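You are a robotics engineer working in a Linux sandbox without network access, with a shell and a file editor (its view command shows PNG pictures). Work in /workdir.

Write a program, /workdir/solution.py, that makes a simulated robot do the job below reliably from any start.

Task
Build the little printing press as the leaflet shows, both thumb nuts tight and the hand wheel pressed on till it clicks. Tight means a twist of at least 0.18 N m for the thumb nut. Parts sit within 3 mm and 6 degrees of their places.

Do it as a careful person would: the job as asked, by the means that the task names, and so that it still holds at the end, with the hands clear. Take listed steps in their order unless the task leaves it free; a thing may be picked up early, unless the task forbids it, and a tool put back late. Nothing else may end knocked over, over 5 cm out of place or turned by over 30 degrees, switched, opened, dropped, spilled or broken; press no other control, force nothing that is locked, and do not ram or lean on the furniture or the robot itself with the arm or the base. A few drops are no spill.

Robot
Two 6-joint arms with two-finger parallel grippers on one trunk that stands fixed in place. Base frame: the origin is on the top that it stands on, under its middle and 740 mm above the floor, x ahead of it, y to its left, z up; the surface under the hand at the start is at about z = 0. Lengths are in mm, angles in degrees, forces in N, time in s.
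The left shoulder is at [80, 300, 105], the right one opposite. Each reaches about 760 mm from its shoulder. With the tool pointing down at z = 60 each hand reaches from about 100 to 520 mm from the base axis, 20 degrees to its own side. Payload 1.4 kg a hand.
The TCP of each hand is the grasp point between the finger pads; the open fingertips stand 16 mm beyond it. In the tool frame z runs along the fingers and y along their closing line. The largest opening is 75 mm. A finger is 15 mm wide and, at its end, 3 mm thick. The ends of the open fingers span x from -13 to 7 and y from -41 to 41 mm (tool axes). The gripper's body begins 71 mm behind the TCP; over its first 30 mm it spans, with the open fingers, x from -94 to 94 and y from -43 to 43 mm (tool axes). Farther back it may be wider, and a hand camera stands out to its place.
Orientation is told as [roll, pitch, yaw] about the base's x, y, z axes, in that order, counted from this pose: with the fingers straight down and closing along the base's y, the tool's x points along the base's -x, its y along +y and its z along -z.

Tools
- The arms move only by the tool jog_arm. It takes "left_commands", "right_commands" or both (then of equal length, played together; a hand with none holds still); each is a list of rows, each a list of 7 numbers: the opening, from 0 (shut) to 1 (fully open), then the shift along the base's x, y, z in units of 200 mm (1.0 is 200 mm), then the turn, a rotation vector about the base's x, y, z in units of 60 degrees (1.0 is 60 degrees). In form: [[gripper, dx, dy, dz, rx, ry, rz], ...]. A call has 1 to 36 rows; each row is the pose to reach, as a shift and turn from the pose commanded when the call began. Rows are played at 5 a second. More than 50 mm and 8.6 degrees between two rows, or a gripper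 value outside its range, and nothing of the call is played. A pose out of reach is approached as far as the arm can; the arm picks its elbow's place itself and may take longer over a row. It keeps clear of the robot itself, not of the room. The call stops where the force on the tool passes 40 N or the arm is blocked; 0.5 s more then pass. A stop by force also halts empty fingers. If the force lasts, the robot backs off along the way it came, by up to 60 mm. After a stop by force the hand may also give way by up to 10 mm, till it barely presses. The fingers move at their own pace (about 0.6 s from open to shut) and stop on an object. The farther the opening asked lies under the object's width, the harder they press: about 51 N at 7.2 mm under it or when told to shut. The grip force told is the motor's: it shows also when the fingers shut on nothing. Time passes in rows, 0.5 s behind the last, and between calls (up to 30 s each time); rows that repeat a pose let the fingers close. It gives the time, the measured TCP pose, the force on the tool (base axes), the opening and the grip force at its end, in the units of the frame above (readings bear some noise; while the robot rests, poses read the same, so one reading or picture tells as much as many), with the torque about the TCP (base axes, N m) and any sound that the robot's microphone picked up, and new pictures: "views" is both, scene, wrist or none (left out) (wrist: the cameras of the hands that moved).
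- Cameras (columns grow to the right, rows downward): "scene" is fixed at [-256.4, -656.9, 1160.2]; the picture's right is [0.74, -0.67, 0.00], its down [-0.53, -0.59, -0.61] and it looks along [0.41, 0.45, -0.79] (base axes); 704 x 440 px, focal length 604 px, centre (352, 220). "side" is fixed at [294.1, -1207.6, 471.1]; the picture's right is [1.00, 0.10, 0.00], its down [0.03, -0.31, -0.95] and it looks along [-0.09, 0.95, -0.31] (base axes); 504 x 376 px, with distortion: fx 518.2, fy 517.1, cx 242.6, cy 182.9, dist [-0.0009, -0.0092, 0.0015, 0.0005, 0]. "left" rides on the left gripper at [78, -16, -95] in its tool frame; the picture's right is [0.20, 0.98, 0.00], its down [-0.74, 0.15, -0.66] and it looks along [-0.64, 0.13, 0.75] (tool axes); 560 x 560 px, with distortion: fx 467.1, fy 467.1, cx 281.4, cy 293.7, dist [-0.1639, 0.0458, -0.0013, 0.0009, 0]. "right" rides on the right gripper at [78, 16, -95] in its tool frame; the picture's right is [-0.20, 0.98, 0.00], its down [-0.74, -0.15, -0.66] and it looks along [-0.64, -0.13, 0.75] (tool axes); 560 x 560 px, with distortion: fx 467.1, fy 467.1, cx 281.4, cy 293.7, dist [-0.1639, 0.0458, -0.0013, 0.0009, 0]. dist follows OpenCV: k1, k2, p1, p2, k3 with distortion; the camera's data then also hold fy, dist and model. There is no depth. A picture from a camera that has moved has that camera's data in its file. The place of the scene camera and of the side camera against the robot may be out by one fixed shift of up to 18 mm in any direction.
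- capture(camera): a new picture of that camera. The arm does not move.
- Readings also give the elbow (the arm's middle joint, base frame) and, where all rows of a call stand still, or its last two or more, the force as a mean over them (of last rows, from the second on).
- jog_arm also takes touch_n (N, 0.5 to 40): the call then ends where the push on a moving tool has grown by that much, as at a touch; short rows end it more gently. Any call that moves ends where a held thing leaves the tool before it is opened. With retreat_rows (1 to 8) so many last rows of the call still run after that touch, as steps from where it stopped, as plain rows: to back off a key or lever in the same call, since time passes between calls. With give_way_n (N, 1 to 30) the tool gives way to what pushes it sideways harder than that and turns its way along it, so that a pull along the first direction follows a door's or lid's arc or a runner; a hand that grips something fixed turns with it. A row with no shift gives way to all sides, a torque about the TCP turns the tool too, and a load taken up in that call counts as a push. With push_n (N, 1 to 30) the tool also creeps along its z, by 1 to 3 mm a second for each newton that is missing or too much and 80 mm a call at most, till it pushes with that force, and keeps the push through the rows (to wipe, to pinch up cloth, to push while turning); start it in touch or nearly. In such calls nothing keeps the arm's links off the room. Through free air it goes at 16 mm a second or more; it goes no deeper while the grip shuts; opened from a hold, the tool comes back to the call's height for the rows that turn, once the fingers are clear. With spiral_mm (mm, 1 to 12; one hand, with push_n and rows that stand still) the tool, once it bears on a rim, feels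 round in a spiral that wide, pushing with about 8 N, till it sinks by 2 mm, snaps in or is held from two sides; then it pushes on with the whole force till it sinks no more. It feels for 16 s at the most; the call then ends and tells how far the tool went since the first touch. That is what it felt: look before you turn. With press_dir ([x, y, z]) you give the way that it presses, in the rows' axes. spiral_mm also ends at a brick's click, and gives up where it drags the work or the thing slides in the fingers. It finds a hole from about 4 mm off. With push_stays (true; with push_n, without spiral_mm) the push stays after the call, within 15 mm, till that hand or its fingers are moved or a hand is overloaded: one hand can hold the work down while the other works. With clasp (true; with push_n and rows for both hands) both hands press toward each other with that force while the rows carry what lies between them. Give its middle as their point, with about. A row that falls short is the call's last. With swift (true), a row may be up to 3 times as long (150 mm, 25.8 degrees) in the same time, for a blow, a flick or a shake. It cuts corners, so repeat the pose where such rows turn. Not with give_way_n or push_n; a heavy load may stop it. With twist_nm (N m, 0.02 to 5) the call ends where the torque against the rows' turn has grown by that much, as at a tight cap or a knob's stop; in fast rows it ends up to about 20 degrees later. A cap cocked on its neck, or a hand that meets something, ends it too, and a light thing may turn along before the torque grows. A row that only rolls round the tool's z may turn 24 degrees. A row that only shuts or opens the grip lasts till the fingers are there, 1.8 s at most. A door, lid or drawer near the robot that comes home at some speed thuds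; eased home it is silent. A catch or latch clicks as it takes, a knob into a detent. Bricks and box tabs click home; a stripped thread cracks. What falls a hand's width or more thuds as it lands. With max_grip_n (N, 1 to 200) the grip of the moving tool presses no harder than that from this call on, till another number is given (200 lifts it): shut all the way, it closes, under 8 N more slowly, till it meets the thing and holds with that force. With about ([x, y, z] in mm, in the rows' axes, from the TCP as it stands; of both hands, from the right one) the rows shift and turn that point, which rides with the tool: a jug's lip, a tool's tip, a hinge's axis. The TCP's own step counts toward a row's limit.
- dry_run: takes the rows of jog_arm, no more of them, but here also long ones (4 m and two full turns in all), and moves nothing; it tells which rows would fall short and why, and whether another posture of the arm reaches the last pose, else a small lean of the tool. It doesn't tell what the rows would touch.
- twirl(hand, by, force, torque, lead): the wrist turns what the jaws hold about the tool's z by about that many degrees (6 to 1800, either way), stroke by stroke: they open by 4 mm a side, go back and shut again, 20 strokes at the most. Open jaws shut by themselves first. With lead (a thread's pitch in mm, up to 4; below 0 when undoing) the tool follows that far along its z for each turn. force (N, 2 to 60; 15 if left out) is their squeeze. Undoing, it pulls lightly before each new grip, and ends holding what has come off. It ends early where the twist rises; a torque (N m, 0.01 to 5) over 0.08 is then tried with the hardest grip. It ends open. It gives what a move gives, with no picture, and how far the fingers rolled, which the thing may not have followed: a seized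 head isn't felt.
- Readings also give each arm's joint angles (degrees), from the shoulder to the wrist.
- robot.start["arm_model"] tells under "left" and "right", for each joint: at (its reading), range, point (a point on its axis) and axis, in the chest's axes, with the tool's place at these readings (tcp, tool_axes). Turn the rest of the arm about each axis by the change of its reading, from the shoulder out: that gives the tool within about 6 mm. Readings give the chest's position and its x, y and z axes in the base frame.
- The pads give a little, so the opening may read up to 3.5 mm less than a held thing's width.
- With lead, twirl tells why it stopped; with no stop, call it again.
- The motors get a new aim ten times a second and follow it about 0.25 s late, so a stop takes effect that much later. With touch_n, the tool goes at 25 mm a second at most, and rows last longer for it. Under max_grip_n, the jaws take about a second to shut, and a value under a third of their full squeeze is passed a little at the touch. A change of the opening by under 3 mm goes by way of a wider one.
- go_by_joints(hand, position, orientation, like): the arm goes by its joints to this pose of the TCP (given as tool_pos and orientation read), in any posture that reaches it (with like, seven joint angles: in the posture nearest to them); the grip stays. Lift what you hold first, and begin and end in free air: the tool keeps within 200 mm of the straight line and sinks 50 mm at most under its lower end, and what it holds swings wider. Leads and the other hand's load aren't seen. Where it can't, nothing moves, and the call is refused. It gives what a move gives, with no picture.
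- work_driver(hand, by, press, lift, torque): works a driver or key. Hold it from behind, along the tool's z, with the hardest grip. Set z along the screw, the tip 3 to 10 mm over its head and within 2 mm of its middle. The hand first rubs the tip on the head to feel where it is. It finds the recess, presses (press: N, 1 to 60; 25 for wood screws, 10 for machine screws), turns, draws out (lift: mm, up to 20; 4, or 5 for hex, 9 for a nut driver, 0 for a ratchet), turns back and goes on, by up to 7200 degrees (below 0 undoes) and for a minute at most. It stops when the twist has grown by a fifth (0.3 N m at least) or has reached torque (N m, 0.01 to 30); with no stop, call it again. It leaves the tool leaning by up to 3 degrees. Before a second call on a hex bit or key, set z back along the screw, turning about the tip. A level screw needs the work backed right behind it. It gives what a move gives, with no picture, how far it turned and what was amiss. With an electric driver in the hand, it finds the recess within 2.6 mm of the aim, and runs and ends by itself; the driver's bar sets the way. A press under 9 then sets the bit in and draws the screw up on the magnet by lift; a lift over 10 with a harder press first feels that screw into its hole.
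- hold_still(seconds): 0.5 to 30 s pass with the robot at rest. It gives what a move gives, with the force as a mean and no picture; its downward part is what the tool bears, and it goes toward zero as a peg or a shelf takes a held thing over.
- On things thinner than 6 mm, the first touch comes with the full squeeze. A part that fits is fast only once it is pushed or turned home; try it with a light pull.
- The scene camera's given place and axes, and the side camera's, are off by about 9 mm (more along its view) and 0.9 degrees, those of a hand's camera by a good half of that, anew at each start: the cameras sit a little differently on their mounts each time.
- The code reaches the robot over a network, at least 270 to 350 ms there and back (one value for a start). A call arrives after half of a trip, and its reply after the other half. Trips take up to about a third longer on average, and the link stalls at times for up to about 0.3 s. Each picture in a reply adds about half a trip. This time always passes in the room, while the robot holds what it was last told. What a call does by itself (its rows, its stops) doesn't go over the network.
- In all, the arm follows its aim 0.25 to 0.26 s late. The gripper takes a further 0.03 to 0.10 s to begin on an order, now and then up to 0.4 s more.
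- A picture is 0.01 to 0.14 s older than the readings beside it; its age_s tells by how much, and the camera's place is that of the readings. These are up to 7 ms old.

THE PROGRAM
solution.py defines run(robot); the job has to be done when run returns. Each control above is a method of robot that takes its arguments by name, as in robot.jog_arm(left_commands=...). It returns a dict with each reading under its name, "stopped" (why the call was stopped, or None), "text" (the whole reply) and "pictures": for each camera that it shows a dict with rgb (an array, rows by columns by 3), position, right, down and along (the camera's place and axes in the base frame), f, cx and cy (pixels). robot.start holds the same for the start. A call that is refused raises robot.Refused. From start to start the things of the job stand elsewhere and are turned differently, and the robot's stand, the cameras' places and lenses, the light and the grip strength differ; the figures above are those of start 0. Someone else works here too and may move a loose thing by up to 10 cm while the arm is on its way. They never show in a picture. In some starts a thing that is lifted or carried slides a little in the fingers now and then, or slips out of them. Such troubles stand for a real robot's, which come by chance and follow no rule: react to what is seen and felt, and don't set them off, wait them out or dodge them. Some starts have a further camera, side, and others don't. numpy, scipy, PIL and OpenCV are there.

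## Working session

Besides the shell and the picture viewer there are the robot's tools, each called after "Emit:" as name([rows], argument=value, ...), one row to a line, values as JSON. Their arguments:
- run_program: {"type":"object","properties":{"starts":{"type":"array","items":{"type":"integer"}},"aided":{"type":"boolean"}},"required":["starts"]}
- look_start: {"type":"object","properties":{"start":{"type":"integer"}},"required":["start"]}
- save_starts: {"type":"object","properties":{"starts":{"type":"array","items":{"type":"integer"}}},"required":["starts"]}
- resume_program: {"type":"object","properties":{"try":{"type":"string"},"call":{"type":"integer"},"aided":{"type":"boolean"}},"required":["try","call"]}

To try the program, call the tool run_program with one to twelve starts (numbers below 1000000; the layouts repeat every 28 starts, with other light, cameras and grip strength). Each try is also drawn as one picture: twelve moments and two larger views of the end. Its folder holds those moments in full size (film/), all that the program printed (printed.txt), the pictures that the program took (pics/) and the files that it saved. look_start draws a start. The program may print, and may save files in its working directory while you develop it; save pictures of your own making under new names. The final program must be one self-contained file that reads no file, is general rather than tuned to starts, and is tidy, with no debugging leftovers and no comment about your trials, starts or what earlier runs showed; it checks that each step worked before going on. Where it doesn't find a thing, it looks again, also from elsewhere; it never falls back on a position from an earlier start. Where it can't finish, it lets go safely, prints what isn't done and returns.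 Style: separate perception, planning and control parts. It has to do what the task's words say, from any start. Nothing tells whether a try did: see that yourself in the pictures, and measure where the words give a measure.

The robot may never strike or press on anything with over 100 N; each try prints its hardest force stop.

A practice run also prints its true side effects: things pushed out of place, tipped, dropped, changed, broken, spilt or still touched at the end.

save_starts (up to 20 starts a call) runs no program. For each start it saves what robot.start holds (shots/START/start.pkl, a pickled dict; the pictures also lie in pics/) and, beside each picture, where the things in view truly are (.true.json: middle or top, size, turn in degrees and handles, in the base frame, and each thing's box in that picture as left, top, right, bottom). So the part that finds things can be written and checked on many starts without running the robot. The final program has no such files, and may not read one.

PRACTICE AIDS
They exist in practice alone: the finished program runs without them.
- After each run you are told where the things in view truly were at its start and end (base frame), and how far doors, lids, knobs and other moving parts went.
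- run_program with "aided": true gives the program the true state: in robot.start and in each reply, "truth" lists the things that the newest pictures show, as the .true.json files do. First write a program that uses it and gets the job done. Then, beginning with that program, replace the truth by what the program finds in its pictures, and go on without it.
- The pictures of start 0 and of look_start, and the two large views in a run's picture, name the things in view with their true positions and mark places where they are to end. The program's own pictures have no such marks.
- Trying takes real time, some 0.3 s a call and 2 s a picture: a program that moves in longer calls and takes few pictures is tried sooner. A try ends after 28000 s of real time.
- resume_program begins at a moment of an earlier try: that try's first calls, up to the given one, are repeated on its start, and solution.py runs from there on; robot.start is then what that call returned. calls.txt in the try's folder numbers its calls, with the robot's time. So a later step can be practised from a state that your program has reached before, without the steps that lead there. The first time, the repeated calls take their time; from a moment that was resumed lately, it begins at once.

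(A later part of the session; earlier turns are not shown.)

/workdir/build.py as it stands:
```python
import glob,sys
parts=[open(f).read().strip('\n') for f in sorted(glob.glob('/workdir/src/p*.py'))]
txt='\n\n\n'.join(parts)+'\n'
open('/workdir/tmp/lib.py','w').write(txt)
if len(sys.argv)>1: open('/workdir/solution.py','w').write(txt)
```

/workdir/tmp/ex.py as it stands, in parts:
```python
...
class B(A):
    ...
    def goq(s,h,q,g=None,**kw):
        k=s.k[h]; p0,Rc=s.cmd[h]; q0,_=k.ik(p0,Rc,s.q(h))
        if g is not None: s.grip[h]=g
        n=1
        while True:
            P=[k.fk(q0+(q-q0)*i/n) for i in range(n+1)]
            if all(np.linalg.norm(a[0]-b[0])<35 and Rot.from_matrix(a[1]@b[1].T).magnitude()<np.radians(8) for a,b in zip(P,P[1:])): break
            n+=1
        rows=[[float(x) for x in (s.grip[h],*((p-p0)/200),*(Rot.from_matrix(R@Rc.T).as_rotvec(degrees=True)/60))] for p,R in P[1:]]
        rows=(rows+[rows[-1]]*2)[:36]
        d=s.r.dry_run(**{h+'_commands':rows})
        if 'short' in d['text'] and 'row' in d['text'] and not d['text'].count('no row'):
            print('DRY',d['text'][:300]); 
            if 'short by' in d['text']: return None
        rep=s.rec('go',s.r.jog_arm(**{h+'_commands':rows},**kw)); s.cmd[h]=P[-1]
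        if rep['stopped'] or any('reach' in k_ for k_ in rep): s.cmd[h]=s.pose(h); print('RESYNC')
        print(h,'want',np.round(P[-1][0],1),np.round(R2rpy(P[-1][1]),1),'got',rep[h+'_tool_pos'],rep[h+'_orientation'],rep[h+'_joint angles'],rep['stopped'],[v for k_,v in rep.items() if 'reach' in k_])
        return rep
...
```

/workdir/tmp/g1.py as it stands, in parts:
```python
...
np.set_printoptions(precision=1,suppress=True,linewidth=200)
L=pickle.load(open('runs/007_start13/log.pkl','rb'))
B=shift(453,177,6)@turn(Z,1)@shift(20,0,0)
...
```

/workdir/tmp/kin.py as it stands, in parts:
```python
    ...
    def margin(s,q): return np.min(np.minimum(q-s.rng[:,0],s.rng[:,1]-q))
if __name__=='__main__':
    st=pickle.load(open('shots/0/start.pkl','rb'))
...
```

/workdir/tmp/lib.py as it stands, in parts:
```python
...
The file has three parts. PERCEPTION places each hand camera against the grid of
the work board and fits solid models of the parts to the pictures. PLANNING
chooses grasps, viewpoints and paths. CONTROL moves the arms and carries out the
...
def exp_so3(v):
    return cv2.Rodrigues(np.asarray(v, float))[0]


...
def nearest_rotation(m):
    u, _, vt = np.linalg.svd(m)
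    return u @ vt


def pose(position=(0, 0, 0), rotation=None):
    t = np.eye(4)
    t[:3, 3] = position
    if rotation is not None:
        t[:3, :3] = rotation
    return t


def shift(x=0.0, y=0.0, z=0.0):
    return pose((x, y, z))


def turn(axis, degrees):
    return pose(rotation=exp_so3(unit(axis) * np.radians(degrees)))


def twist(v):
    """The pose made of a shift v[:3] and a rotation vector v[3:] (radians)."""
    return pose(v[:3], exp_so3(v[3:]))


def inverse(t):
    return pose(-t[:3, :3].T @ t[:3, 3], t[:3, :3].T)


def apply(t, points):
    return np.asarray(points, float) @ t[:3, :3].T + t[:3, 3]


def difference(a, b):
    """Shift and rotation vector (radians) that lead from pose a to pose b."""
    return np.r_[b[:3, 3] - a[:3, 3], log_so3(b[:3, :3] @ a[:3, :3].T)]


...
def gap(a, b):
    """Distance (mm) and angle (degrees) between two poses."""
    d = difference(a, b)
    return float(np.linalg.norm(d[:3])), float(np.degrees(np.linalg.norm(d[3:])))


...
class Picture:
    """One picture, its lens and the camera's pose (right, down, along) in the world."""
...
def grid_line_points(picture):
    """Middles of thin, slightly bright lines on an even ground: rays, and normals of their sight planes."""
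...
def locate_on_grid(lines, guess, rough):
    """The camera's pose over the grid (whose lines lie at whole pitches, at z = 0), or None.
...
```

View /workdir/tmp/a.png

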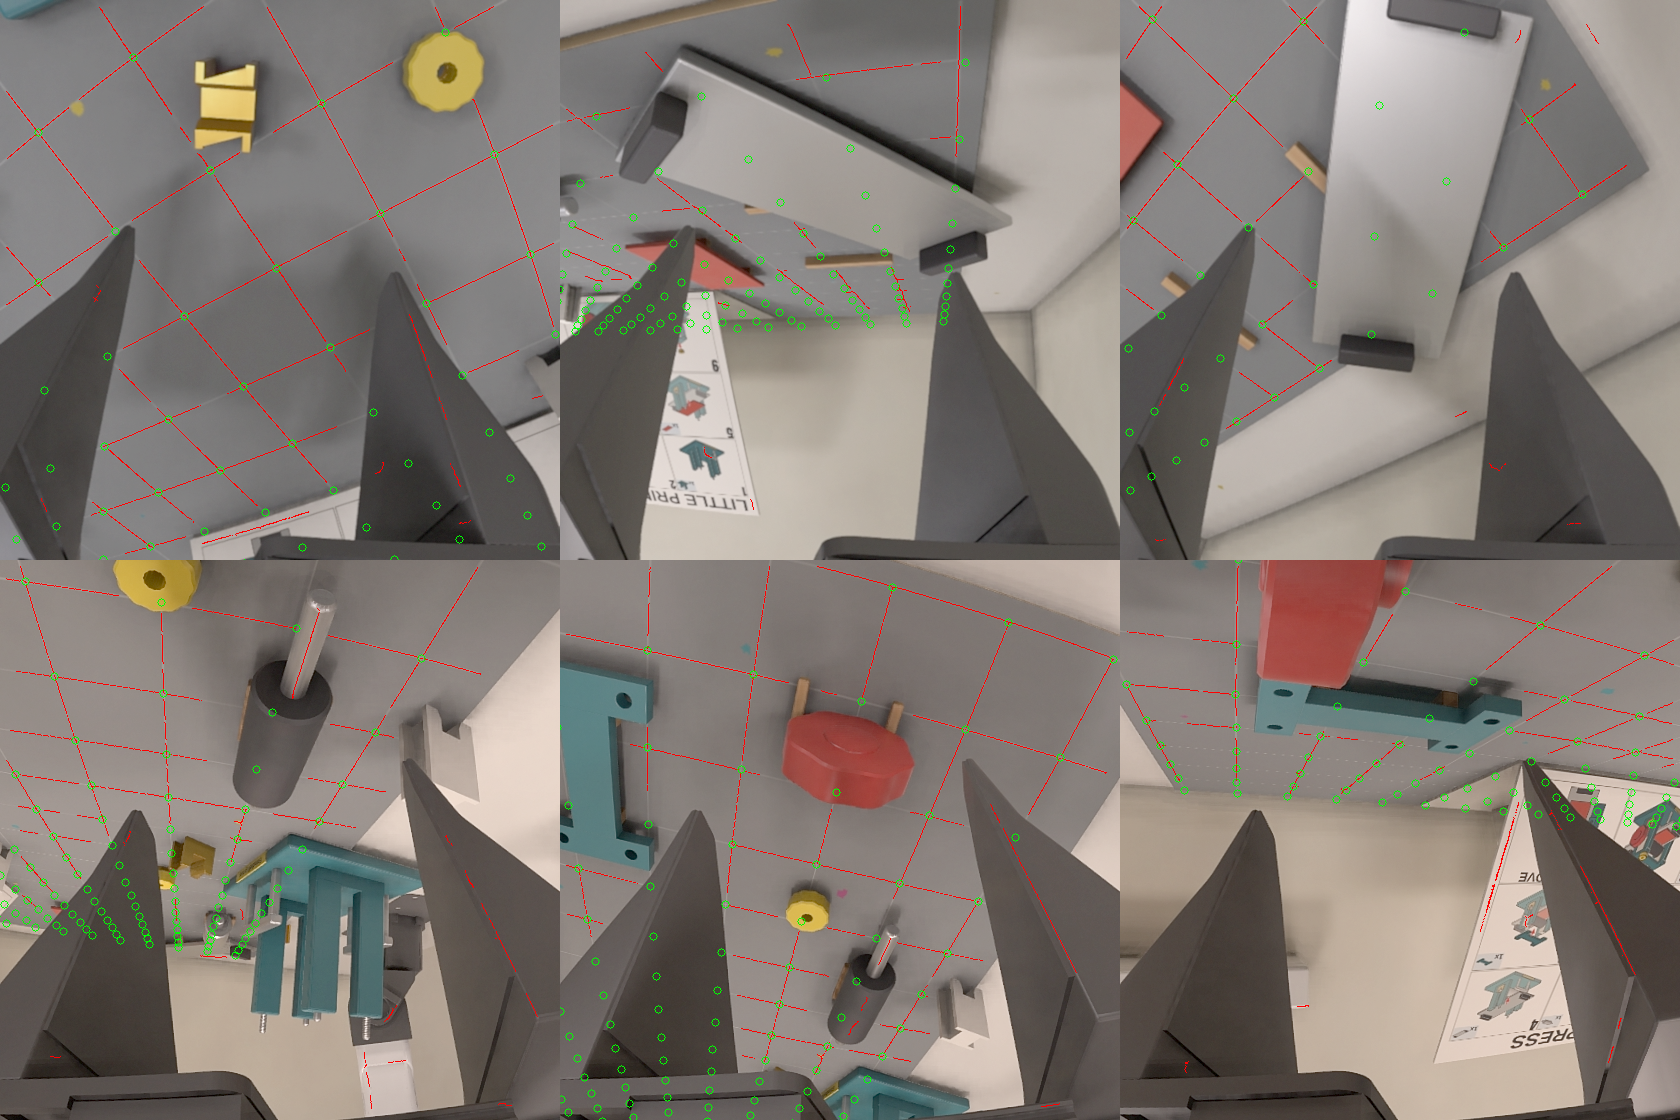

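```bash
cd /workdir; cat > tmp/g2.py <<'E'
import sys,pickle,time; sys.path.insert(0,'/workdir/tmp')
from lib import *
np.set_printoptions(precision=2,suppress=True,linewidth=200)
L=pickle.load(open('runs/007_start13/log.pkl','rb'))
B=shift(453,177,6)@turn(Z,1)@shift(20,0,0)
OFF=np.array([[0,0,0],[20,0,0],[0,0,264],[-60,0,245],[0,0,74],[0,0,0]],float); AX=[Z,Y,Y,Y,X,Z]
def chain(q,s):
    T=shift(59.9,300*s,105); out=[]
    for o,a,v in zip(OFF,AX,q): T=T@pose(o,exp_so3(a*v)); out.append(T)
    return out
def fk(q,s): return chain(q,s)[-1]@shift(44,0,166.3)
def ik(T,s):
    R=T[:3,:3]; W=T[:3,3]-R@[44,0,166.3]-[59.9,300*s,105]
    q1=np.arctan2(W[1],W[0]); Rl=exp_so3(-Z*q1)@R; z=Rl[:,2]
    q5=-np.arcsin(z[1]); ps=np.arctan2(z[0],z[2])%(2*np.pi); q6=np.arctan2(Rl[1,0],Rl[1,1])
    r=np.hypot(W[0],W[1])-20-74*np.sin(ps); h=W[2]-74*np.cos(ps)
    l2=np.hypot(60,245); e=np.arccos(np.clip((r*r+h*h-264**2-l2**2)/(2*264*l2),-1,1))
    q2=np.arctan2(r,h)-np.arctan2(l2*np.sin(e),264+l2*np.cos(e)); q3=e+np.arctan2(60,245)
    return np.array([q1,q2,q3,ps-q2-q3,q5,q6])
MASS=[(1,1.47,[0,0,130]),(2,0.98,[-54,0,122]),(3,0.47,[0,0,55]),(4,0.4,[0,0,35]),(5,0.8,[10,0,75])]
def tau(q,s):
    C=chain(q,s); t=np.zeros(6)
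    for l,m,c in MASS:
        p=apply(C[l],c)
        for j in range(l+1): t[j]+=np.cross((p-C[j][:3,3])/1000,[0,0,-9.81*m])@(C[j][:3,:3]@AX[j])
    return t
def Tof(r,h): return pose(r[h+'_tool_pos'],Rotation.from_euler('xyz',r[h+'_orientation'],degrees=True).as_matrix()@np.diag([-1.,1,-1]))
if __name__=='__main__':
  for h,s in (('left',1),('right',-1)):
    D=[];prev=None;M=[]
    for i,(t,r) in enumerate(L):
        T=Tof(r,h); q=ik(T,s)
        if h in r['pictures']:
            p=Picture(r['pictures'][h]); o=locate_on_grid(grid_line_points(p),inverse(B)@p.pose,True)
            M.append(inverse(T)@p.pose)
            if o: D.append([p.pose,B@o[0],np.sign(q-prev),o[1]])
        prev=q
    M=np.mean(M,0); M[:3,:3]=nearest_rotation(M[:3,:3]); print(repr(M.round(4).tolist()))
    for d in D: d.append(ik(d[0]@inverse(M),s)); d.append(tau(d[-1],s))
    def res(x,mode):
        out=[]
        for P,Tm,sg,info,q,ta in D:
            dq=x[:6]+(x[15:21]*ta if mode>0 else 0)+(x[21:27]*sg if mode>1 else 0)+(x[27:33]*np.sign(ta) if mode>2 else 0)
            T=shift(x[12],x[13],x[14])@fk(q+np.radians(dq),s)@M@twist(np.r_[x[6:9],np.radians(x[9:12])])
            d=difference(T,Tm); out.append(np.r_[d[:3],np.degrees(d[3:])*4])
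        return np.array(out)
    sig=np.r_[[3]*6,[5]*3,[.6]*3,[10,10,1],[1]*6,[.5]*6,[1]*6]
    for mode in range(4):
        o=least_squares(lambda x:np.r_[res(x,mode).ravel()/.4,x/sig],np.zeros(33))
        R=res(o.x,mode); x=o.x
        print(h,mode,'rms',R.std(0)/[1,1,1,4,4,4],'off',x[:6],'cam',x[6:12],'base',x[12:15]); print('   comp',x[15:21],'dirlash',x[21:27],'glash',x[27:33])
    print(np.array([d[-1] for d in D]).T)
E
python3 tmp/g2.py
```

```text
[[0.2028, -0.7386, -0.6429, 77.4753], [0.9792, 0.153, 0.133, -15.5974], [0.0001, -0.6565, 0.7543, -95.1808], [0.0, 0.0, 0.0, 1.0]]
left 0 rms [0.49 0.61 1.13 0.54 0.22 0.12] off [ 0.64 -0.01  0.6  -0.77  1.69  1.68] cam [ 5.67 -2.74 -2.28  0.25 -0.11 -0.23] base [ 3.92 -0.92 -0.18]
   comp [0. 0. 0. 0. 0. 0.] dirlash [0. 0. 0. 0. 0. 0.] glash [0. 0. 0. 0. 0. 0.]
left 1 rms [0.48 0.58 1.1  0.52 0.2  0.11] off [ 0.6  -0.32 -0.37 -0.3   1.66  1.63] cam [ 5.71 -3.83 -1.19  0.23 -0.13 -0.24] base [ 4.1  -0.63 -0.58]
   comp [0.   0.03 0.11 0.35 0.76 0.61] dirlash [0. 0. 0. 0. 0. 0.] glash [0. 0. 0. 0. 0. 0.]
left 2 rms [0.52 0.51 1.04 0.52 0.19 0.1 ] off [ 0.55 -0.28 -0.45 -0.28  1.7   1.63] cam [ 5.84 -3.67 -1.28  0.24 -0.08 -0.21] base [ 3.92 -0.68 -0.75]
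   comp [0.   0.03 0.12 0.23 0.64 0.39] dirlash [-0.07  0.01  0.04 -0.07 -0.03  0.04] glash [0. 0. 0. 0. 0. 0.]
left 3 rms [0.5  0.5  1.03 0.5  0.2  0.11] off [ 0.52 -0.27 -0.58 -0.21  1.7   1.62] cam [ 5.98 -3.71 -1.52  0.35 -0.04 -0.18] base [ 3.81 -0.67 -1.13]
   comp [-0.    0.03  0.13 -0.01 -0.18  0.22] dirlash [-0.09  0.01  0.04 -0.11  0.07  0.02] glash [ 0.   -0.03 -0.06  0.1   0.25  0.02]
[[ 0.    0.    0.    0.    0.    0.    0.    0.    0.    0.    0.    0.    0.    0.    0.    0.    0.  ]
 [ 1.    7.33  9.09  9.58  8.83  2.88  5.04  6.    4.57  4.48  9.42  9.    2.59  6.69  8.65  8.84  8.24]
 [ 5.41  5.47  5.12  4.98  5.27  5.43  5.09  4.94  5.09  6.01  5.34  5.36  6.38  5.44  5.23  5.12  5.24]
 [ 0.01  0.25 -0.28 -0.41 -0.13  0.03 -0.24 -0.38 -0.23  0.77 -0.06 -0.04  1.01  0.08 -0.13 -0.22 -0.13]
 [ 0.06 -0.07 -0.14  0.01  0.1  -0.18 -0.15  0.01  0.16  0.29 -0.02  0.07  0.03  0.35 -0.1   0.01  0.12]
 [-0.   -0.    0.    0.    0.   -0.01  0.    0.    0.   -0.01 -0.    0.   -0.01 -0.01  0.    0.    0.  ]]
[[-0.2031, -0.7383, -0.6431, 78.1862], [0.9792, -0.1534, -0.1331, 16.1665], [-0.0003, -0.6568, 0.7541, -95.2799], [0.0, 0.0, 0.0, 1.0]]
right 0 rms [0.42 0.68 0.88 0.25 0.19 0.16] off [ 0.53 -0.13  0.53 -5.1   1.   -0.03] cam [1.88 2.7  2.55 0.05 0.34 0.23] base [-12.82   0.11   1.65]
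   comp [0. 0. 0. 0. 0. 0.] dirlash [0. 0. 0. 0. 0. 0.] glash [0. 0. 0. 0. 0. 0.]
right 1 rms [0.4  0.56 0.84 0.25 0.16 0.16] off [ 0.53 -0.4  -0.04 -4.64  0.99 -0.03] cam [1.82 1.96 3.23 0.02 0.33 0.22] base [-12.65   0.23   0.55]
   comp [-0.    0.02  0.04  0.31  0.38 -0.87] dirlash [0. 0. 0. 0. 0. 0.] glash [0. 0. 0. 0. 0. 0.]
right 2 rms [0.48 0.47 0.81 0.24 0.16 0.13] off [ 0.52 -0.35 -0.32 -4.6   1.02 -0.03] cam [ 1.94  2.26  3.16 -0.    0.35  0.23] base [-12.74   0.04   0.22]
   comp [ 0.    0.02  0.08  0.21  0.76 -0.39] dirlash [-0.06  0.04  0.01 -0.05  0.08  0.05] glash [0. 0. 0. 0. 0. 0.]
right 3 rms [0.51 0.49 0.83 0.2  0.16 0.13] off [ 0.49 -0.33 -0.45 -4.47  0.98 -0.07] cam [ 1.85  2.24  3.22 -0.03  0.34  0.23] base [-12.95   0.21  -0.07]
   comp [-0.    0.02  0.1  -0.12  1.15 -0.34] dirlash [-0.07  0.02  0.01 -0.01  0.06  0.05] glash [-0.   -0.04 -0.05  0.18 -0.09 -0.01]
[[ 0.    0.    0.    0.    0.    0.    0.    0.    0.    0.    0.    0.    0.    0.    0.    0.    0.    0.    0.    0.    0.    0.    0.  ]
 [ 3.2   5.61  5.54  5.71  7.77  4.15  5.37  8.93  9.84  9.17  6.6   3.2   2.71  5.43  5.98  6.35  6.4   6.03  7.64  4.61  6.21 11.06 11.28]
 [ 6.02  5.44  5.49  5.5   4.99  6.09  5.73  5.12  5.02  5.12  5.03  5.79  5.86  5.38  5.27  5.22  5.24  5.35  5.57  6.32  5.9   5.16  5.15]
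 [ 0.66  0.07  0.12  0.12 -0.38  0.72  0.36 -0.27 -0.38 -0.27 -0.32  0.43  0.48 -0.02 -0.13 -0.17 -0.16 -0.05  0.28  1.13  0.69 -0.18 -0.17]
 [-0.13 -0.   -0.01 -0.01  0.24 -0.02  0.2  -0.14 -0.01  0.14 -0.29 -0.28  0.26 -0.12 -0.08 -0.01  0.06  0.11 -0.27 -0.03  0.31 -0.09  0.09]
 [ 0.01  0.    0.    0.   -0.01  0.01  0.01 -0.   -0.   -0.    0.01  0.01  0.01 -0.   -0.   -0.   -0.   -0.    0.01  0.01  0.01 -0.   -0.  ]]
```

```bash
cd /workdir
cat > src/p10_kinematics.py <<'E'
# =============================================================================
# Kinematics
# =============================================================================

SIDES = {"left": 1, "right": -1}
LINKS = np.array([[0, 0, 0], [20, 0, 0], [0, 0, 264], [-60, 0, 245], [0, 0, 74], [0, 0, 0]], float)
JOINT_AXES = np.array([Z, Y, Y, Y, X, Z])
JOINT_LIMITS = np.radians([[-140, -88, 2, -88, -88, -118], [140, 118, 175, 88, 88, 118]])
TCP_OFFSET = np.array([44.0, 0.0, 166.3])
LINK_MASSES = [(1, 1.5, (0, 0, 130)), (2, 1.0, (-54, 0, 122)), (3, 0.5, (0, 0, 55)), (4, 0.4, (0, 0, 35)),
               (5, 0.8, (10, 0, 75))]
TOOL_DOWN = np.diag([-1.0, 1.0, -1.0])
MAX_OPENING = 75.0


def arm_base(hand):
    return np.array([59.9, 300.0 * SIDES[hand], 105.0])


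def link_poses(hand, q):
    t, poses = pose(arm_base(hand)), []
    for link, axis, angle in zip(LINKS, JOINT_AXES, q):
        t = t @ pose(link, exp_so3(axis * angle))
        poses.append(t)
    return poses


def forward(hand, q):
    return link_poses(hand, q)[-1] @ pose(TCP_OFFSET)


def backward(hand, tool):
    """Joint angles (elbow up) for one tool pose or many; NaN where the arm is too short."""
    r = tool[..., :3, :3]
    wrist = tool[..., :3, 3] - r @ TCP_OFFSET - arm_base(hand)
    swivel = np.arctan2(wrist[..., 1], wrist[..., 0])
    c, s = np.cos(swivel)[..., None], np.sin(swivel)[..., None]
    ahead, aside = c * r[..., 0, :] + s * r[..., 1, :], c * r[..., 1, :] - s * r[..., 0, :]
    pitch = (np.arctan2(ahead[..., 2], r[..., 2, 2]) + 0.5) % (2 * np.pi) - 0.5
    out = np.hypot(wrist[..., 0], wrist[..., 1]) - LINKS[1, 0] - LINKS[4, 2] * np.sin(pitch)
    up = wrist[..., 2] - LINKS[4, 2] * np.cos(pitch)
    upper, lower = LINKS[2, 2], np.linalg.norm(LINKS[3])
    cosine = (out ** 2 + up ** 2 - upper ** 2 - lower ** 2) / (2 * upper * lower)
    bend = np.arccos(np.where(np.abs(cosine) < 1, cosine, np.nan))
    shoulder = np.arctan2(out, up) - np.arctan2(lower * np.sin(bend), upper + lower * np.cos(bend))
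    elbow = bend + np.arctan2(-LINKS[3, 0], LINKS[3, 2])
    return np.stack([swivel, shoulder, elbow, pitch - shoulder - elbow,
                     -np.arcsin(np.clip(aside[..., 2], -1, 1)), np.arctan2(aside[..., 0], aside[..., 1])], -1)


def joint_margin(q):
    """Degrees left to the nearest joint limit; a nearly straight elbow counts as one."""
    margin = np.degrees(np.minimum(q - JOINT_LIMITS[0], JOINT_LIMITS[1] - q))
    margin[..., 2] = np.minimum(margin[..., 2], (np.degrees(q[..., 2]) - 22) / 2)
    return np.nan_to_num(margin.min(-1), nan=-99.0)


def gravity_torques(links):
    torques = np.zeros(6)
    for link, mass, centre in LINK_MASSES:
        point = apply(links[link], centre)
        for j in range(1, link + 1):
            lever, axis = (point - links[j][:3, 3]) / 1000, links[j][:3, :3] @ JOINT_AXES[j]
            torques[j] += 9.81 * mass * (lever[0] * axis[1] - lever[1] * axis[0])
    return torques


def read_pose(reply, hand):
    turned = Rotation.from_euler("xyz", reply[hand + "_orientation"], degrees=True).as_matrix()
    return pose(reply[hand + "_tool_pos"], turned @ TOOL_DOWN)


def camera_mount(start, hand):
    """The nominal pose of a hand's camera in its tool frame."""
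    return inverse(read_pose(start, hand)) @ Picture(start["pictures"][hand]).pose
E
python3 build.py
cat > tmp/ex2.py <<'E'
import sys,pickle; sys.path.insert(0,'/workdir/tmp')
from lib import *
class D:
    def __init__(s,robot):
        s.r=robot; s.last=robot.start; s.log=[('start',robot.start,None)]
        s.cmd={h:read_pose(s.last,h) for h in SIDES}; s.g={h:1. for h in SIDES}
    def goq(s,tag,Q,hold=1,**kw):
        q0={h:backward(h,s.cmd[h]) for h in Q}; n=1
        while True:
            P={h:[forward(h,q0[h]+(Q[h]-q0[h])*i/n) for i in range(n+1)] for h in Q}
            if all(gap(a,b)[0]<40 and gap(a,b)[1]<8 for h in Q for a,b in zip(P[h],P[h][1:])): break
            n+=1
        rows={h+'_commands':[[s.g[h]]+(difference(s.cmd[h],T)/np.r_[[200]*3,[np.pi/3]*3]).tolist() for T in P[h][1:]+[P[h][-1]]*hold] for h in Q}
        r=s.r.jog_arm(**rows,**kw); s.last=r
        for h in Q: s.cmd[h]=P[h][-1]
        if r['stopped'] or any('reach' in k for k in r):
            print('RESYNC',r['stopped'],[v for k,v in r.items() if 'reach' in k]); s.cmd={h:read_pose(r,h) for h in SIDES}
        s.log.append((tag,r,{h:np.array(Q[h]) for h in Q})); return r
    def save(s): pickle.dump(s.log,open('log.pkl','wb'))
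E
cat > solution.py <<'E'
import sys; sys.path.insert(0,'/workdir/tmp')
from ex2 import *
def run(robot):
    a=D(robot); rng=np.random.default_rng(1)
    a.goq('up',{h:np.radians([0,-5,85,72,0,0]) for h in SIDES})
    tr={t['name']:np.array(t['centre']) for t in robot.start['truth']}
    F=tr['press frame']; bd=tr['grey work board']
    def rand(h):
        s=SIDES[h]
        while True:
            p=np.array([rng.uniform(220,bd[0]+20),rng.uniform(bd[1]-400,bd[1]+400),rng.uniform(190,260)])
            if p[1]*s<130: continue
            R=exp_so3(np.r_[rng.normal(0,.3,2),0])@exp_so3(Z*rng.uniform(-2.5,2.5))@TOOL_DOWN
            T=pose(p,R); q=backward(h,T)
            c=apply(T,[78,0,-95]); al=R@[-.64,0,.75]
            if joint_margin(q)>4 and al[2]<-.5 and np.hypot(c[0]-70,c[1]-300*s)>130 and c[0]<bd[0]+70 and c[2]>200: return q
    for i in range(24):
        a.goq('cal',{h:rand(h) for h in SIDES},views='wrist')
    q0={h:backward(h,pose([300,300*s,170],exp_so3(-Y*.25)@TOOL_DOWN)) for h,s in SIDES.items()}
    for g in (1,.6,.3,0):
        a.g={h:g for h in SIDES}; a.goq('fing',q0,hold=4,views='wrist')
    for v in list(np.arange(0,1.21,.15))+list(np.arange(1.05,-1.21,-.15))+list(np.arange(-1.05,.61,.15)):
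        a.goq('hyst',{h:q0[h]+np.radians(v) for h in SIDES},hold=0)
    a.save()
E
```

```text
(no output)
```

Emit:
run_program(starts=[0,10,20,34], aided=true)

```text
start 0: the program ran to its end; ended at 181 s after 66 calls; force stops 0; side effects: none; picture: runs/011_start0/film.png
truly, at the start (base frame, mm): press frame middle [300.0, 75.0, 73.0], turned -180.0 degrees; brass lower bearing middle [114.0, -2.0, 15.0], turned -21.0 degrees; white upper bearing middle [359.0, -168.0, 26.0], turned 154.0 degrees; brass lower bearing middle [302.0, 461.0, 18.0], turned 3.0 degrees; white upper bearing middle [234.0, -293.0, 26.0], turned -142.0 degrees; steel roller middle [210.0, 219.0, 22.0], turned 179.0 degrees; black rubber roller middle [205.0, -191.0, 22.0], turned 179.0 degrees; press bed middle [346.0, 365.0, 25.0], turned 92.0 degrees; red felt pad middle [359.0, 272.0, 16.0], turned -91.0 degrees; teal top bridge middle [381.0, -318.0, 18.0], turned -91.0 degrees; thumb nut middle [115.0, -92.0, 10.0], turned 51.0 degrees; thumb nut middle [322.0, -405.0, 14.0], turned 103.0 degrees; red hand wheel middle [256.0, -363.0, 33.0], turned -1.0 degrees; grey work board middle [396.0, 17.0, 7.0], turned -91.0 degrees; leaflet middle [554.0, 14.0, 139.0], turned -91.0 degrees; yellow t-shirt middle [351.0, -689.0, 33.0]
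truly, at the end (base frame, mm): press frame middle [300.0, 75.0, 73.0], turned -180.0 degrees; brass lower bearing middle [114.0, -2.0, 15.0], turned -21.0 degrees; white upper bearing middle [359.0, -168.0, 26.0], turned 154.0 degrees; brass lower bearing middle [302.0, 461.0, 18.0], turned 3.0 degrees; white upper bearing middle [234.0, -293.0, 26.0], turned -142.0 degrees; steel roller middle [210.0, 219.0, 22.0], turned 179.0 degrees; black rubber roller middle [205.0, -191.0, 22.0], turned 179.0 degrees; press bed middle [346.0, 365.0, 25.0], turned 92.0 degrees; red felt pad middle [359.0, 272.0, 16.0], turned -91.0 degrees; teal top bridge middle [381.0, -318.0, 18.0], turned -91.0 degrees; thumb nut middle [115.0, -92.0, 10.0], turned 51.0 degrees; thumb nut middle [322.0, -405.0, 14.0], turned 103.0 degrees; red hand wheel middle [256.0, -363.0, 33.0], turned -1.0 degrees; grey work board middle [396.0, 17.0, 7.0], turned -91.0 degrees; leaflet middle [554.0, 14.0, 139.0], turned -91.0 degrees; yellow t-shirt middle [351.0, -689.0, 33.0]

start 10: the program ran to its end; ended at 177 s after 66 calls; force stops 0; side effects: none; picture: runs/011_start10/film.png
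truly, at the start (base frame, mm): press frame middle [307.0, 89.0, 73.0], turned 153.0 degrees; brass lower bearing middle [459.0, 9.0, 18.0], turned 56.0 degrees; white upper bearing middle [422.0, -131.0, 26.0], turned 6.0 degrees; brass lower bearing middle [446.0, 214.0, 18.0], turned 40.0 degrees; white upper bearing middle [223.0, -334.0, 26.0], turned -5.0 degrees; steel roller middle [237.0, 258.0, 22.0], turned -177.0 degrees; black rubber roller middle [256.0, -151.0, 22.0], turned -177.0 degrees; press bed middle [328.0, 495.0, 21.0], turned 43.0 degrees; red felt pad middle [382.0, 320.0, 16.0], turned -87.0 degrees; teal top bridge middle [440.0, -268.0, 18.0], turned -87.0 degrees; thumb nut middle [361.0, -54.0, 14.0], turned -117.0 degrees; thumb nut middle [537.0, -246.0, 14.0], turned 175.0 degrees; red hand wheel middle [318.0, -320.0, 33.0], turned 3.0 degrees; grey work board middle [434.0, 67.0, 7.0], turned -87.0 degrees; leaflet middle [593.0, 75.0, 139.0], turned -87.0 degrees; yellow t-shirt middle [351.0, -639.0, 33.0]
truly, at the end (base frame, mm): press frame middle [307.0, 89.0, 73.0], turned 153.0 degrees; brass lower bearing middle [459.0, 9.0, 18.0], turned 56.0 degrees; white upper bearing middle [422.0, -131.0, 26.0], turned 6.0 degrees; brass lower bearing middle [446.0, 214.0, 18.0], turned 40.0 degrees; white upper bearing middle [223.0, -334.0, 26.0], turned -5.0 degrees; steel roller middle [237.0, 258.0, 22.0], turned -177.0 degrees; black rubber roller middle [256.0, -151.0, 22.0], turned -177.0 degrees; press bed middle [328.0, 495.0, 21.0], turned 43.0 degrees; red felt pad middle [382.0, 320.0, 16.0], turned -87.0 degrees; teal top bridge middle [440.0, -268.0, 18.0], turned -87.0 degrees; thumb nut middle [361.0, -54.0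, 14.0], turned -117.0 degrees; thumb nut middle [537.0, -246.0, 14.0], turned 175.0 degrees; red hand wheel middle [318.0, -320.0, 33.0], turned 3.0 degrees; grey work board middle [434.0, 67.0, 7.0], turned -87.0 degrees; yellow t-shirt middle [351.0, -639.0, 33.0]; leaflet middle [593.0, 75.0, 139.0], turned -87.0 degrees

start 20: the program ran to its end; ended at 171 s after 66 calls; force stops 0; side effects: none; picture: runs/011_start20/film.png
truly, at the start (base frame, mm): press frame middle [201.0, 69.0, 73.0], turned 9.0 degrees; brass lower bearing middle [321.0, 285.0, 18.0], turned -115.0 degrees; white upper bearing middle [291.0, -69.0, 26.0], turned 21.0 degrees; brass lower bearing middle [182.0, 250.0, 18.0], turned 126.0 degrees; white upper bearing middle [432.0, 55.0, 26.0], turned 72.0 degrees; steel roller middle [240.0, 286.0, 22.0], turned 179.0 degrees; black rubber roller middle [234.0, -124.0, 22.0], turned 179.0 degrees; press bed middle [323.0, 493.0, 23.0], turned 36.0 degrees; red felt pad middle [390.0, 338.0, 16.0], turned -91.0 degrees; teal top bridge middle [410.0, -252.0, 18.0], turned -91.0 degrees; thumb nut middle [264.0, 183.0, 14.0], turned 133.0 degrees; thumb nut middle [304.0, -157.0, 14.0], turned 33.0 degrees; red hand wheel middle [285.0, -297.0, 33.0], turned -1.0 degrees; grey work board middle [425.0, 83.0, 7.0], turned -91.0 degrees; leaflet middle [584.0, 80.0, 139.0], turned -91.0 degrees; yellow t-shirt middle [351.0, -589.0, 33.0]
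truly, at the end (base frame, mm): press frame middle [201.0, 69.0, 73.0], turned 9.0 degrees; brass lower bearing middle [321.0, 285.0, 18.0], turned -115.0 degrees; white upper bearing middle [291.0, -69.0, 26.0], turned 21.0 degrees; brass lower bearing middle [182.0, 250.0, 18.0], turned 126.0 degrees; white upper bearing middle [432.0, 55.0, 26.0], turned 72.0 degrees; steel roller middle [240.0, 286.0, 22.0], turned 179.0 degrees; black rubber roller middle [234.0, -124.0, 22.0], turned 179.0 degrees; press bed middle [323.0, 493.0, 23.0], turned 36.0 degrees; red felt pad middle [390.0, 338.0, 16.0], turned -91.0 degrees; teal top bridge middle [410.0, -252.0, 18.0], turned -91.0 degrees; thumb nut middle [264.0, 183.0, 14.0], turned 133.0 degrees; thumb nut middle [304.0, -157.0, 14.0], turned 33.0 degrees; red hand wheel middle [285.0, -297.0, 33.0], turned -1.0 degrees; grey work board middle [425.0, 83.0, 7.0], turned -91.0 degrees; yellow t-shirt middle [351.0, -589.0, 33.0]; leaflet middle [584.0, 80.0, 139.0], turned -91.0 degrees

start 34: the program ran to its end; ended at 175 s after 66 calls; force stops 0; side effects: none; picture: runs/011_start34/film.png
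truly, at the start (base frame, mm): press frame middle [165.0, 122.0, 73.0], turned 110.0 degrees; brass lower bearing middle [192.0, 466.0, 18.0], turned 1.0 degrees; white upper bearing middle [276.0, -311.0, 26.0], turned 94.0 degrees; brass lower bearing middle [225.0, 242.0, 18.0], turned 109.0 degrees; white upper bearing middle [399.0, -68.0, 26.0], turned 154.0 degrees; steel roller middle [203.0, 332.0, 22.0], turned -180.0 degrees; black rubber roller middle [205.0, -78.0, 22.0], turned -180.0 degrees; press bed middle [368.0, 565.0, 22.0], turned 155.0 degrees; red felt pad middle [351.0, 388.0, 16.0], turned -90.0 degrees; teal top bridge middle [384.0, -202.0, 18.0], turned -90.0 degrees; thumb nut middle [263.0, -73.0, 14.0], turned -9.0 degrees; thumb nut middle [396.0, 237.0, 14.0], turned -87.0 degrees; red hand wheel middle [260.0, -249.0, 33.0], turned 0.0 degrees; grey work board middle [392.0, 133.0, 7.0], turned -90.0 degrees; leaflet middle [551.0, 134.0, 139.0], turned -90.0 degrees
truly, at the end (base frame, mm): press frame middle [165.0, 122.0, 73.0], turned 110.0 degrees; brass lower bearing middle [192.0, 466.0, 18.0], turned 1.0 degrees; white upper bearing middle [276.0, -311.0, 26.0], turned 94.0 degrees; brass lower bearing middle [225.0, 242.0, 18.0], turned 109.0 degrees; white upper bearing middle [399.0, -68.0, 26.0], turned 154.0 degrees; steel roller middle [203.0, 332.0, 22.0], turned -180.0 degrees; black rubber roller middle [205.0, -78.0, 22.0], turned -180.0 degrees; press bed middle [368.0, 565.0, 22.0], turned 155.0 degrees; red felt pad middle [351.0, 388.0, 16.0], turned -90.0 degrees; teal top bridge middle [384.0, -202.0, 18.0], turned -90.0 degrees; thumb nut middle [263.0, -73.0, 14.0], turned -9.0 degrees; thumb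 nut middle [396.0, 237.0, 14.0], turned -87.0 degrees; red hand wheel middle [260.0, -249.0, 33.0], turned 0.0 degrees; grey work board middle [392.0, 133.0, 7.0], turned -90.0 degrees; leaflet middle [551.0, 134.0, 139.0], turned -90.0 degrees
```

```bash
cd /workdir; ls -la --time-style=full-iso runs/01*/log.pkl; df -h /workdir | tail -1
```

```text
-rw-r--r-- 1 agent agent  5700755 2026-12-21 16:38:13.269307824 +0000 runs/010_start23/log.pkl
-rw-r--r-- 1 agent agent 56396414 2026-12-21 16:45:06.837322077 +0000 runs/011_start0/log.pkl
-rw-r--r-- 1 agent agent 56396640 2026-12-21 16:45:07.249322091 +0000 runs/011_start10/log.pkl
-rw-r--r-- 1 agent agent 56397325 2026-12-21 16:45:03.837321974 +0000 runs/011_start20/log.pkl
-rw-r--r-- 1 agent agent 56384606 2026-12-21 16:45:05.397322027 +0000 runs/011_start34/log.pkl
/dev/vda        252G  2.0G   80G   3% /
```

```bash
cd /workdir; cat > tmp/g3.py <<'E'
import sys,pickle,time; sys.path.insert(0,'/workdir/tmp')
from lib import *
np.set_printoptions(precision=2,suppress=True,linewidth=200)
ALL={}
for s in (0,10,20,34):
    L=pickle.load(open(f'runs/011_start{s}/log.pkl','rb')); st=L[0][1]
    b=[t for t in st['truth'] if t['name']=='grey work board'][0]
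    B=shift(*b['centre'][:2],6)@turn(Z,b['yaw']+90)@shift(20,0,0)
    for h in SIDES:
        Hs=[(np.degrees(Q[h]),np.degrees(backward(h,read_pose(r,h)))) for t,r,Q in L if t=='hyst']
        E=np.array([m-c for c,m in Hs])
        if s==0 and h=='left': print(E.T)
        print(s,h,'up',E[6:9].mean(0),'down',E[19:25].mean(0),'up',E[-4:].mean(0))
        E=np.array([np.degrees(backward(h,read_pose(r,h))-Q[h]) for t,r,Q in L if t=='cal']); print('    big moves mean',E.mean(0),'sd',E.std(0))
        M=camera_mount(st,h); D=[]; prev=None
        for t,r,Q in L:
            q=backward(h,read_pose(r,h))
            if t=='cal':
                p=Picture(r['pictures'][h]); ln=grid_line_points(p); o=locate_on_grid(ln,inverse(B)@p.pose,True)
                if o: D.append(dict(nom=p.pose,T=B@o[0],info=o[1],q=backward(h,p.pose@inverse(M)),sg=np.sign(q-prev),M=M,lines=ln,age=r['pictures'][h]['age_s'],err=q-Q[h]))
            prev=q
        ALL[s,h]=D; print('    located',len(D))
pickle.dump(ALL,open('tmp/cal.pkl','wb'))
E
python3 tmp/g3.py
```

```text
[[-0.09  0.13 -0.11 -0.21 -0.12 -0.15 -0.13 -0.14 -0.27 -0.04  0.05 -0.04  0.18  0.01  0.19  0.17  0.14 -0.04  0.14 -0.02  0.15  0.3   0.13 -0.09  0.25 -0.02 -0.23 -0.31 -0.34 -0.41 -0.26 -0.2
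  -0.18 -0.17  0.01  0.04 -0.13]
 [-0.19 -0.25 -0.23 -0.44 -0.04 -0.14 -0.14  0.13  0.    0.15  0.25  0.22  0.24  0.27  0.31  0.31  0.24  0.37  0.11  0.04  0.2   0.27  0.24  0.2   0.1  -0.07 -0.14 -0.02 -0.1  -0.11 -0.28 -0.31
  -0.05 -0.08 -0.36 -0.15 -0.3 ]
 [ 0.11  0.06 -0.13  0.1  -0.09 -0.09 -0.19 -0.13  0.09  0.24  0.3   0.17  0.14  0.2   0.12  0.15  0.16 -0.01  0.23  0.23 -0.06  0.1   0.12  0.21  0.19  0.08 -0.07 -0.13 -0.05 -0.03  0.08 -0.02
  -0.13  0.12  0.05 -0.11  0.27]
 [-0.   -0.14 -0.12 -0.28 -0.05 -0.1  -0.05  0.08 -0.16 -0.01  0.09  0.2   0.26  0.22  0.29  0.22  0.12  0.22  0.19  0.21  0.28  0.21  0.17  0.17  0.15 -0.02 -0.05 -0.16 -0.12 -0.08 -0.18 -0.19
  -0.1  -0.16 -0.27 -0.06 -0.25]
 [-0.22 -0.   -0.28 -0.42 -0.15 -0.3  -0.36 -0.21 -0.46 -0.32 -0.12 -0.07  0.18 -0.03  0.21  0.15  0.01 -0.07  0.21  0.03  0.15  0.3   0.21  0.03  0.28  0.13 -0.21 -0.36 -0.49 -0.43 -0.35 -0.34
  -0.3  -0.13 -0.15 -0.08 -0.24]
 [-0.09  0.03 -0.21 -0.31  0.07 -0.06 -0.24 -0.36 -0.48 -0.35  0.03  0.14  0.26  0.1   0.17  0.26  0.04  0.07  0.33  0.39  0.07  0.22  0.25  0.34  0.2   0.03 -0.08 -0.26 -0.4  -0.19 -0.24 -0.19
  -0.37 -0.08 -0.1  -0.16 -0.34]]
0 left up [-0.18 -0.   -0.08 -0.04 -0.35 -0.36] down [0.12 0.17 0.13 0.2  0.17 0.25] up [-0.06 -0.22  0.08 -0.19 -0.15 -0.17]
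    big moves mean [-0.06 -0.04  0.09 -0.07 -0.01 -0.03] sd [0.2  0.26 0.26 0.18 0.32 0.28]
    located 24
0 right up [-0.19 -0.09 -0.24 -0.06 -0.34 -0.37] down [0.07 0.36 0.03 0.27 0.05 0.18] up [-0.19 -0.14 -0.09 -0.1  -0.3  -0.26]
    big moves mean [-0.03  0.04  0.03  0.03  0.04  0.03] sd [0.19 0.22 0.25 0.19 0.3  0.31]
    located 24
10 left up [ 0.01 -0.24  0.07 -0.21  0.01 -0.24] down [0.31 0.1  0.21 0.15 0.24 0.33] up [-0.24 -0.18  0.04 -0.09 -0.18 -0.2 ]
    big moves mean [ 0.01  0.02 -0.02  0.09 -0.01  0.08] sd [0.22 0.25 0.34 0.28 0.32 0.33]
    located 24
10 right up [-0.46 -0.19  0.01 -0.27 -0.29 -0.44] down [0.03 0.24 0.2  0.13 0.13 0.11] up [-0.24  0.04 -0.07 -0.24 -0.22 -0.37]
    big moves mean [-0.03 -0.06  0.17 -0.13  0.03 -0.04] sd [0.26 0.19 0.24 0.18 0.34 0.26]
    located 21
20 left up [-0.21 -0.25  0.19 -0.22 -0.28 -0.06] down [0.12 0.18 0.07 0.08 0.25 0.14] up [-0.1  -0.28  0.12 -0.14 -0.28 -0.2 ]
    big moves mean [ 0.01 -0.13  0.15 -0.04 -0.   -0.01] sd [0.15 0.22 0.29 0.26 0.26 0.2 ]
    located 24
20 right up [-0.2   0.05 -0.26  0.06 -0.34 -0.15] down [0.29 0.17 0.19 0.09 0.35 0.31] up [-0.2  -0.08 -0.14 -0.06 -0.35 -0.25]
    big moves mean [ 0.05  0.08 -0.04 -0.03  0.02  0.06] sd [0.19 0.28 0.33 0.26 0.31 0.27]
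    located 24
34 left up [-0.25 -0.16 -0.22 -0.2  -0.3  -0.33] down [ 0.31  0.41 -0.05  0.22  0.35  0.25] up [-0.16 -0.02 -0.21 -0.05 -0.25 -0.27]
    big moves mean [ 0.   -0.05  0.08 -0.03  0.05 -0.1 ] sd [0.29 0.18 0.29 0.28 0.27 0.37]
    located 24
34 right up [-0.04 -0.12 -0.17 -0.25 -0.21 -0.19] down [0.42 0.21 0.23 0.14 0.44 0.49] up [-0.07 -0.14 -0.08 -0.28 -0.06 -0.1 ]
    big moves mean [ 0.03  0.01  0.09 -0.1   0.02  0.02] sd [0.28 0.24 0.31 0.26 0.31 0.23]
    located 23
```

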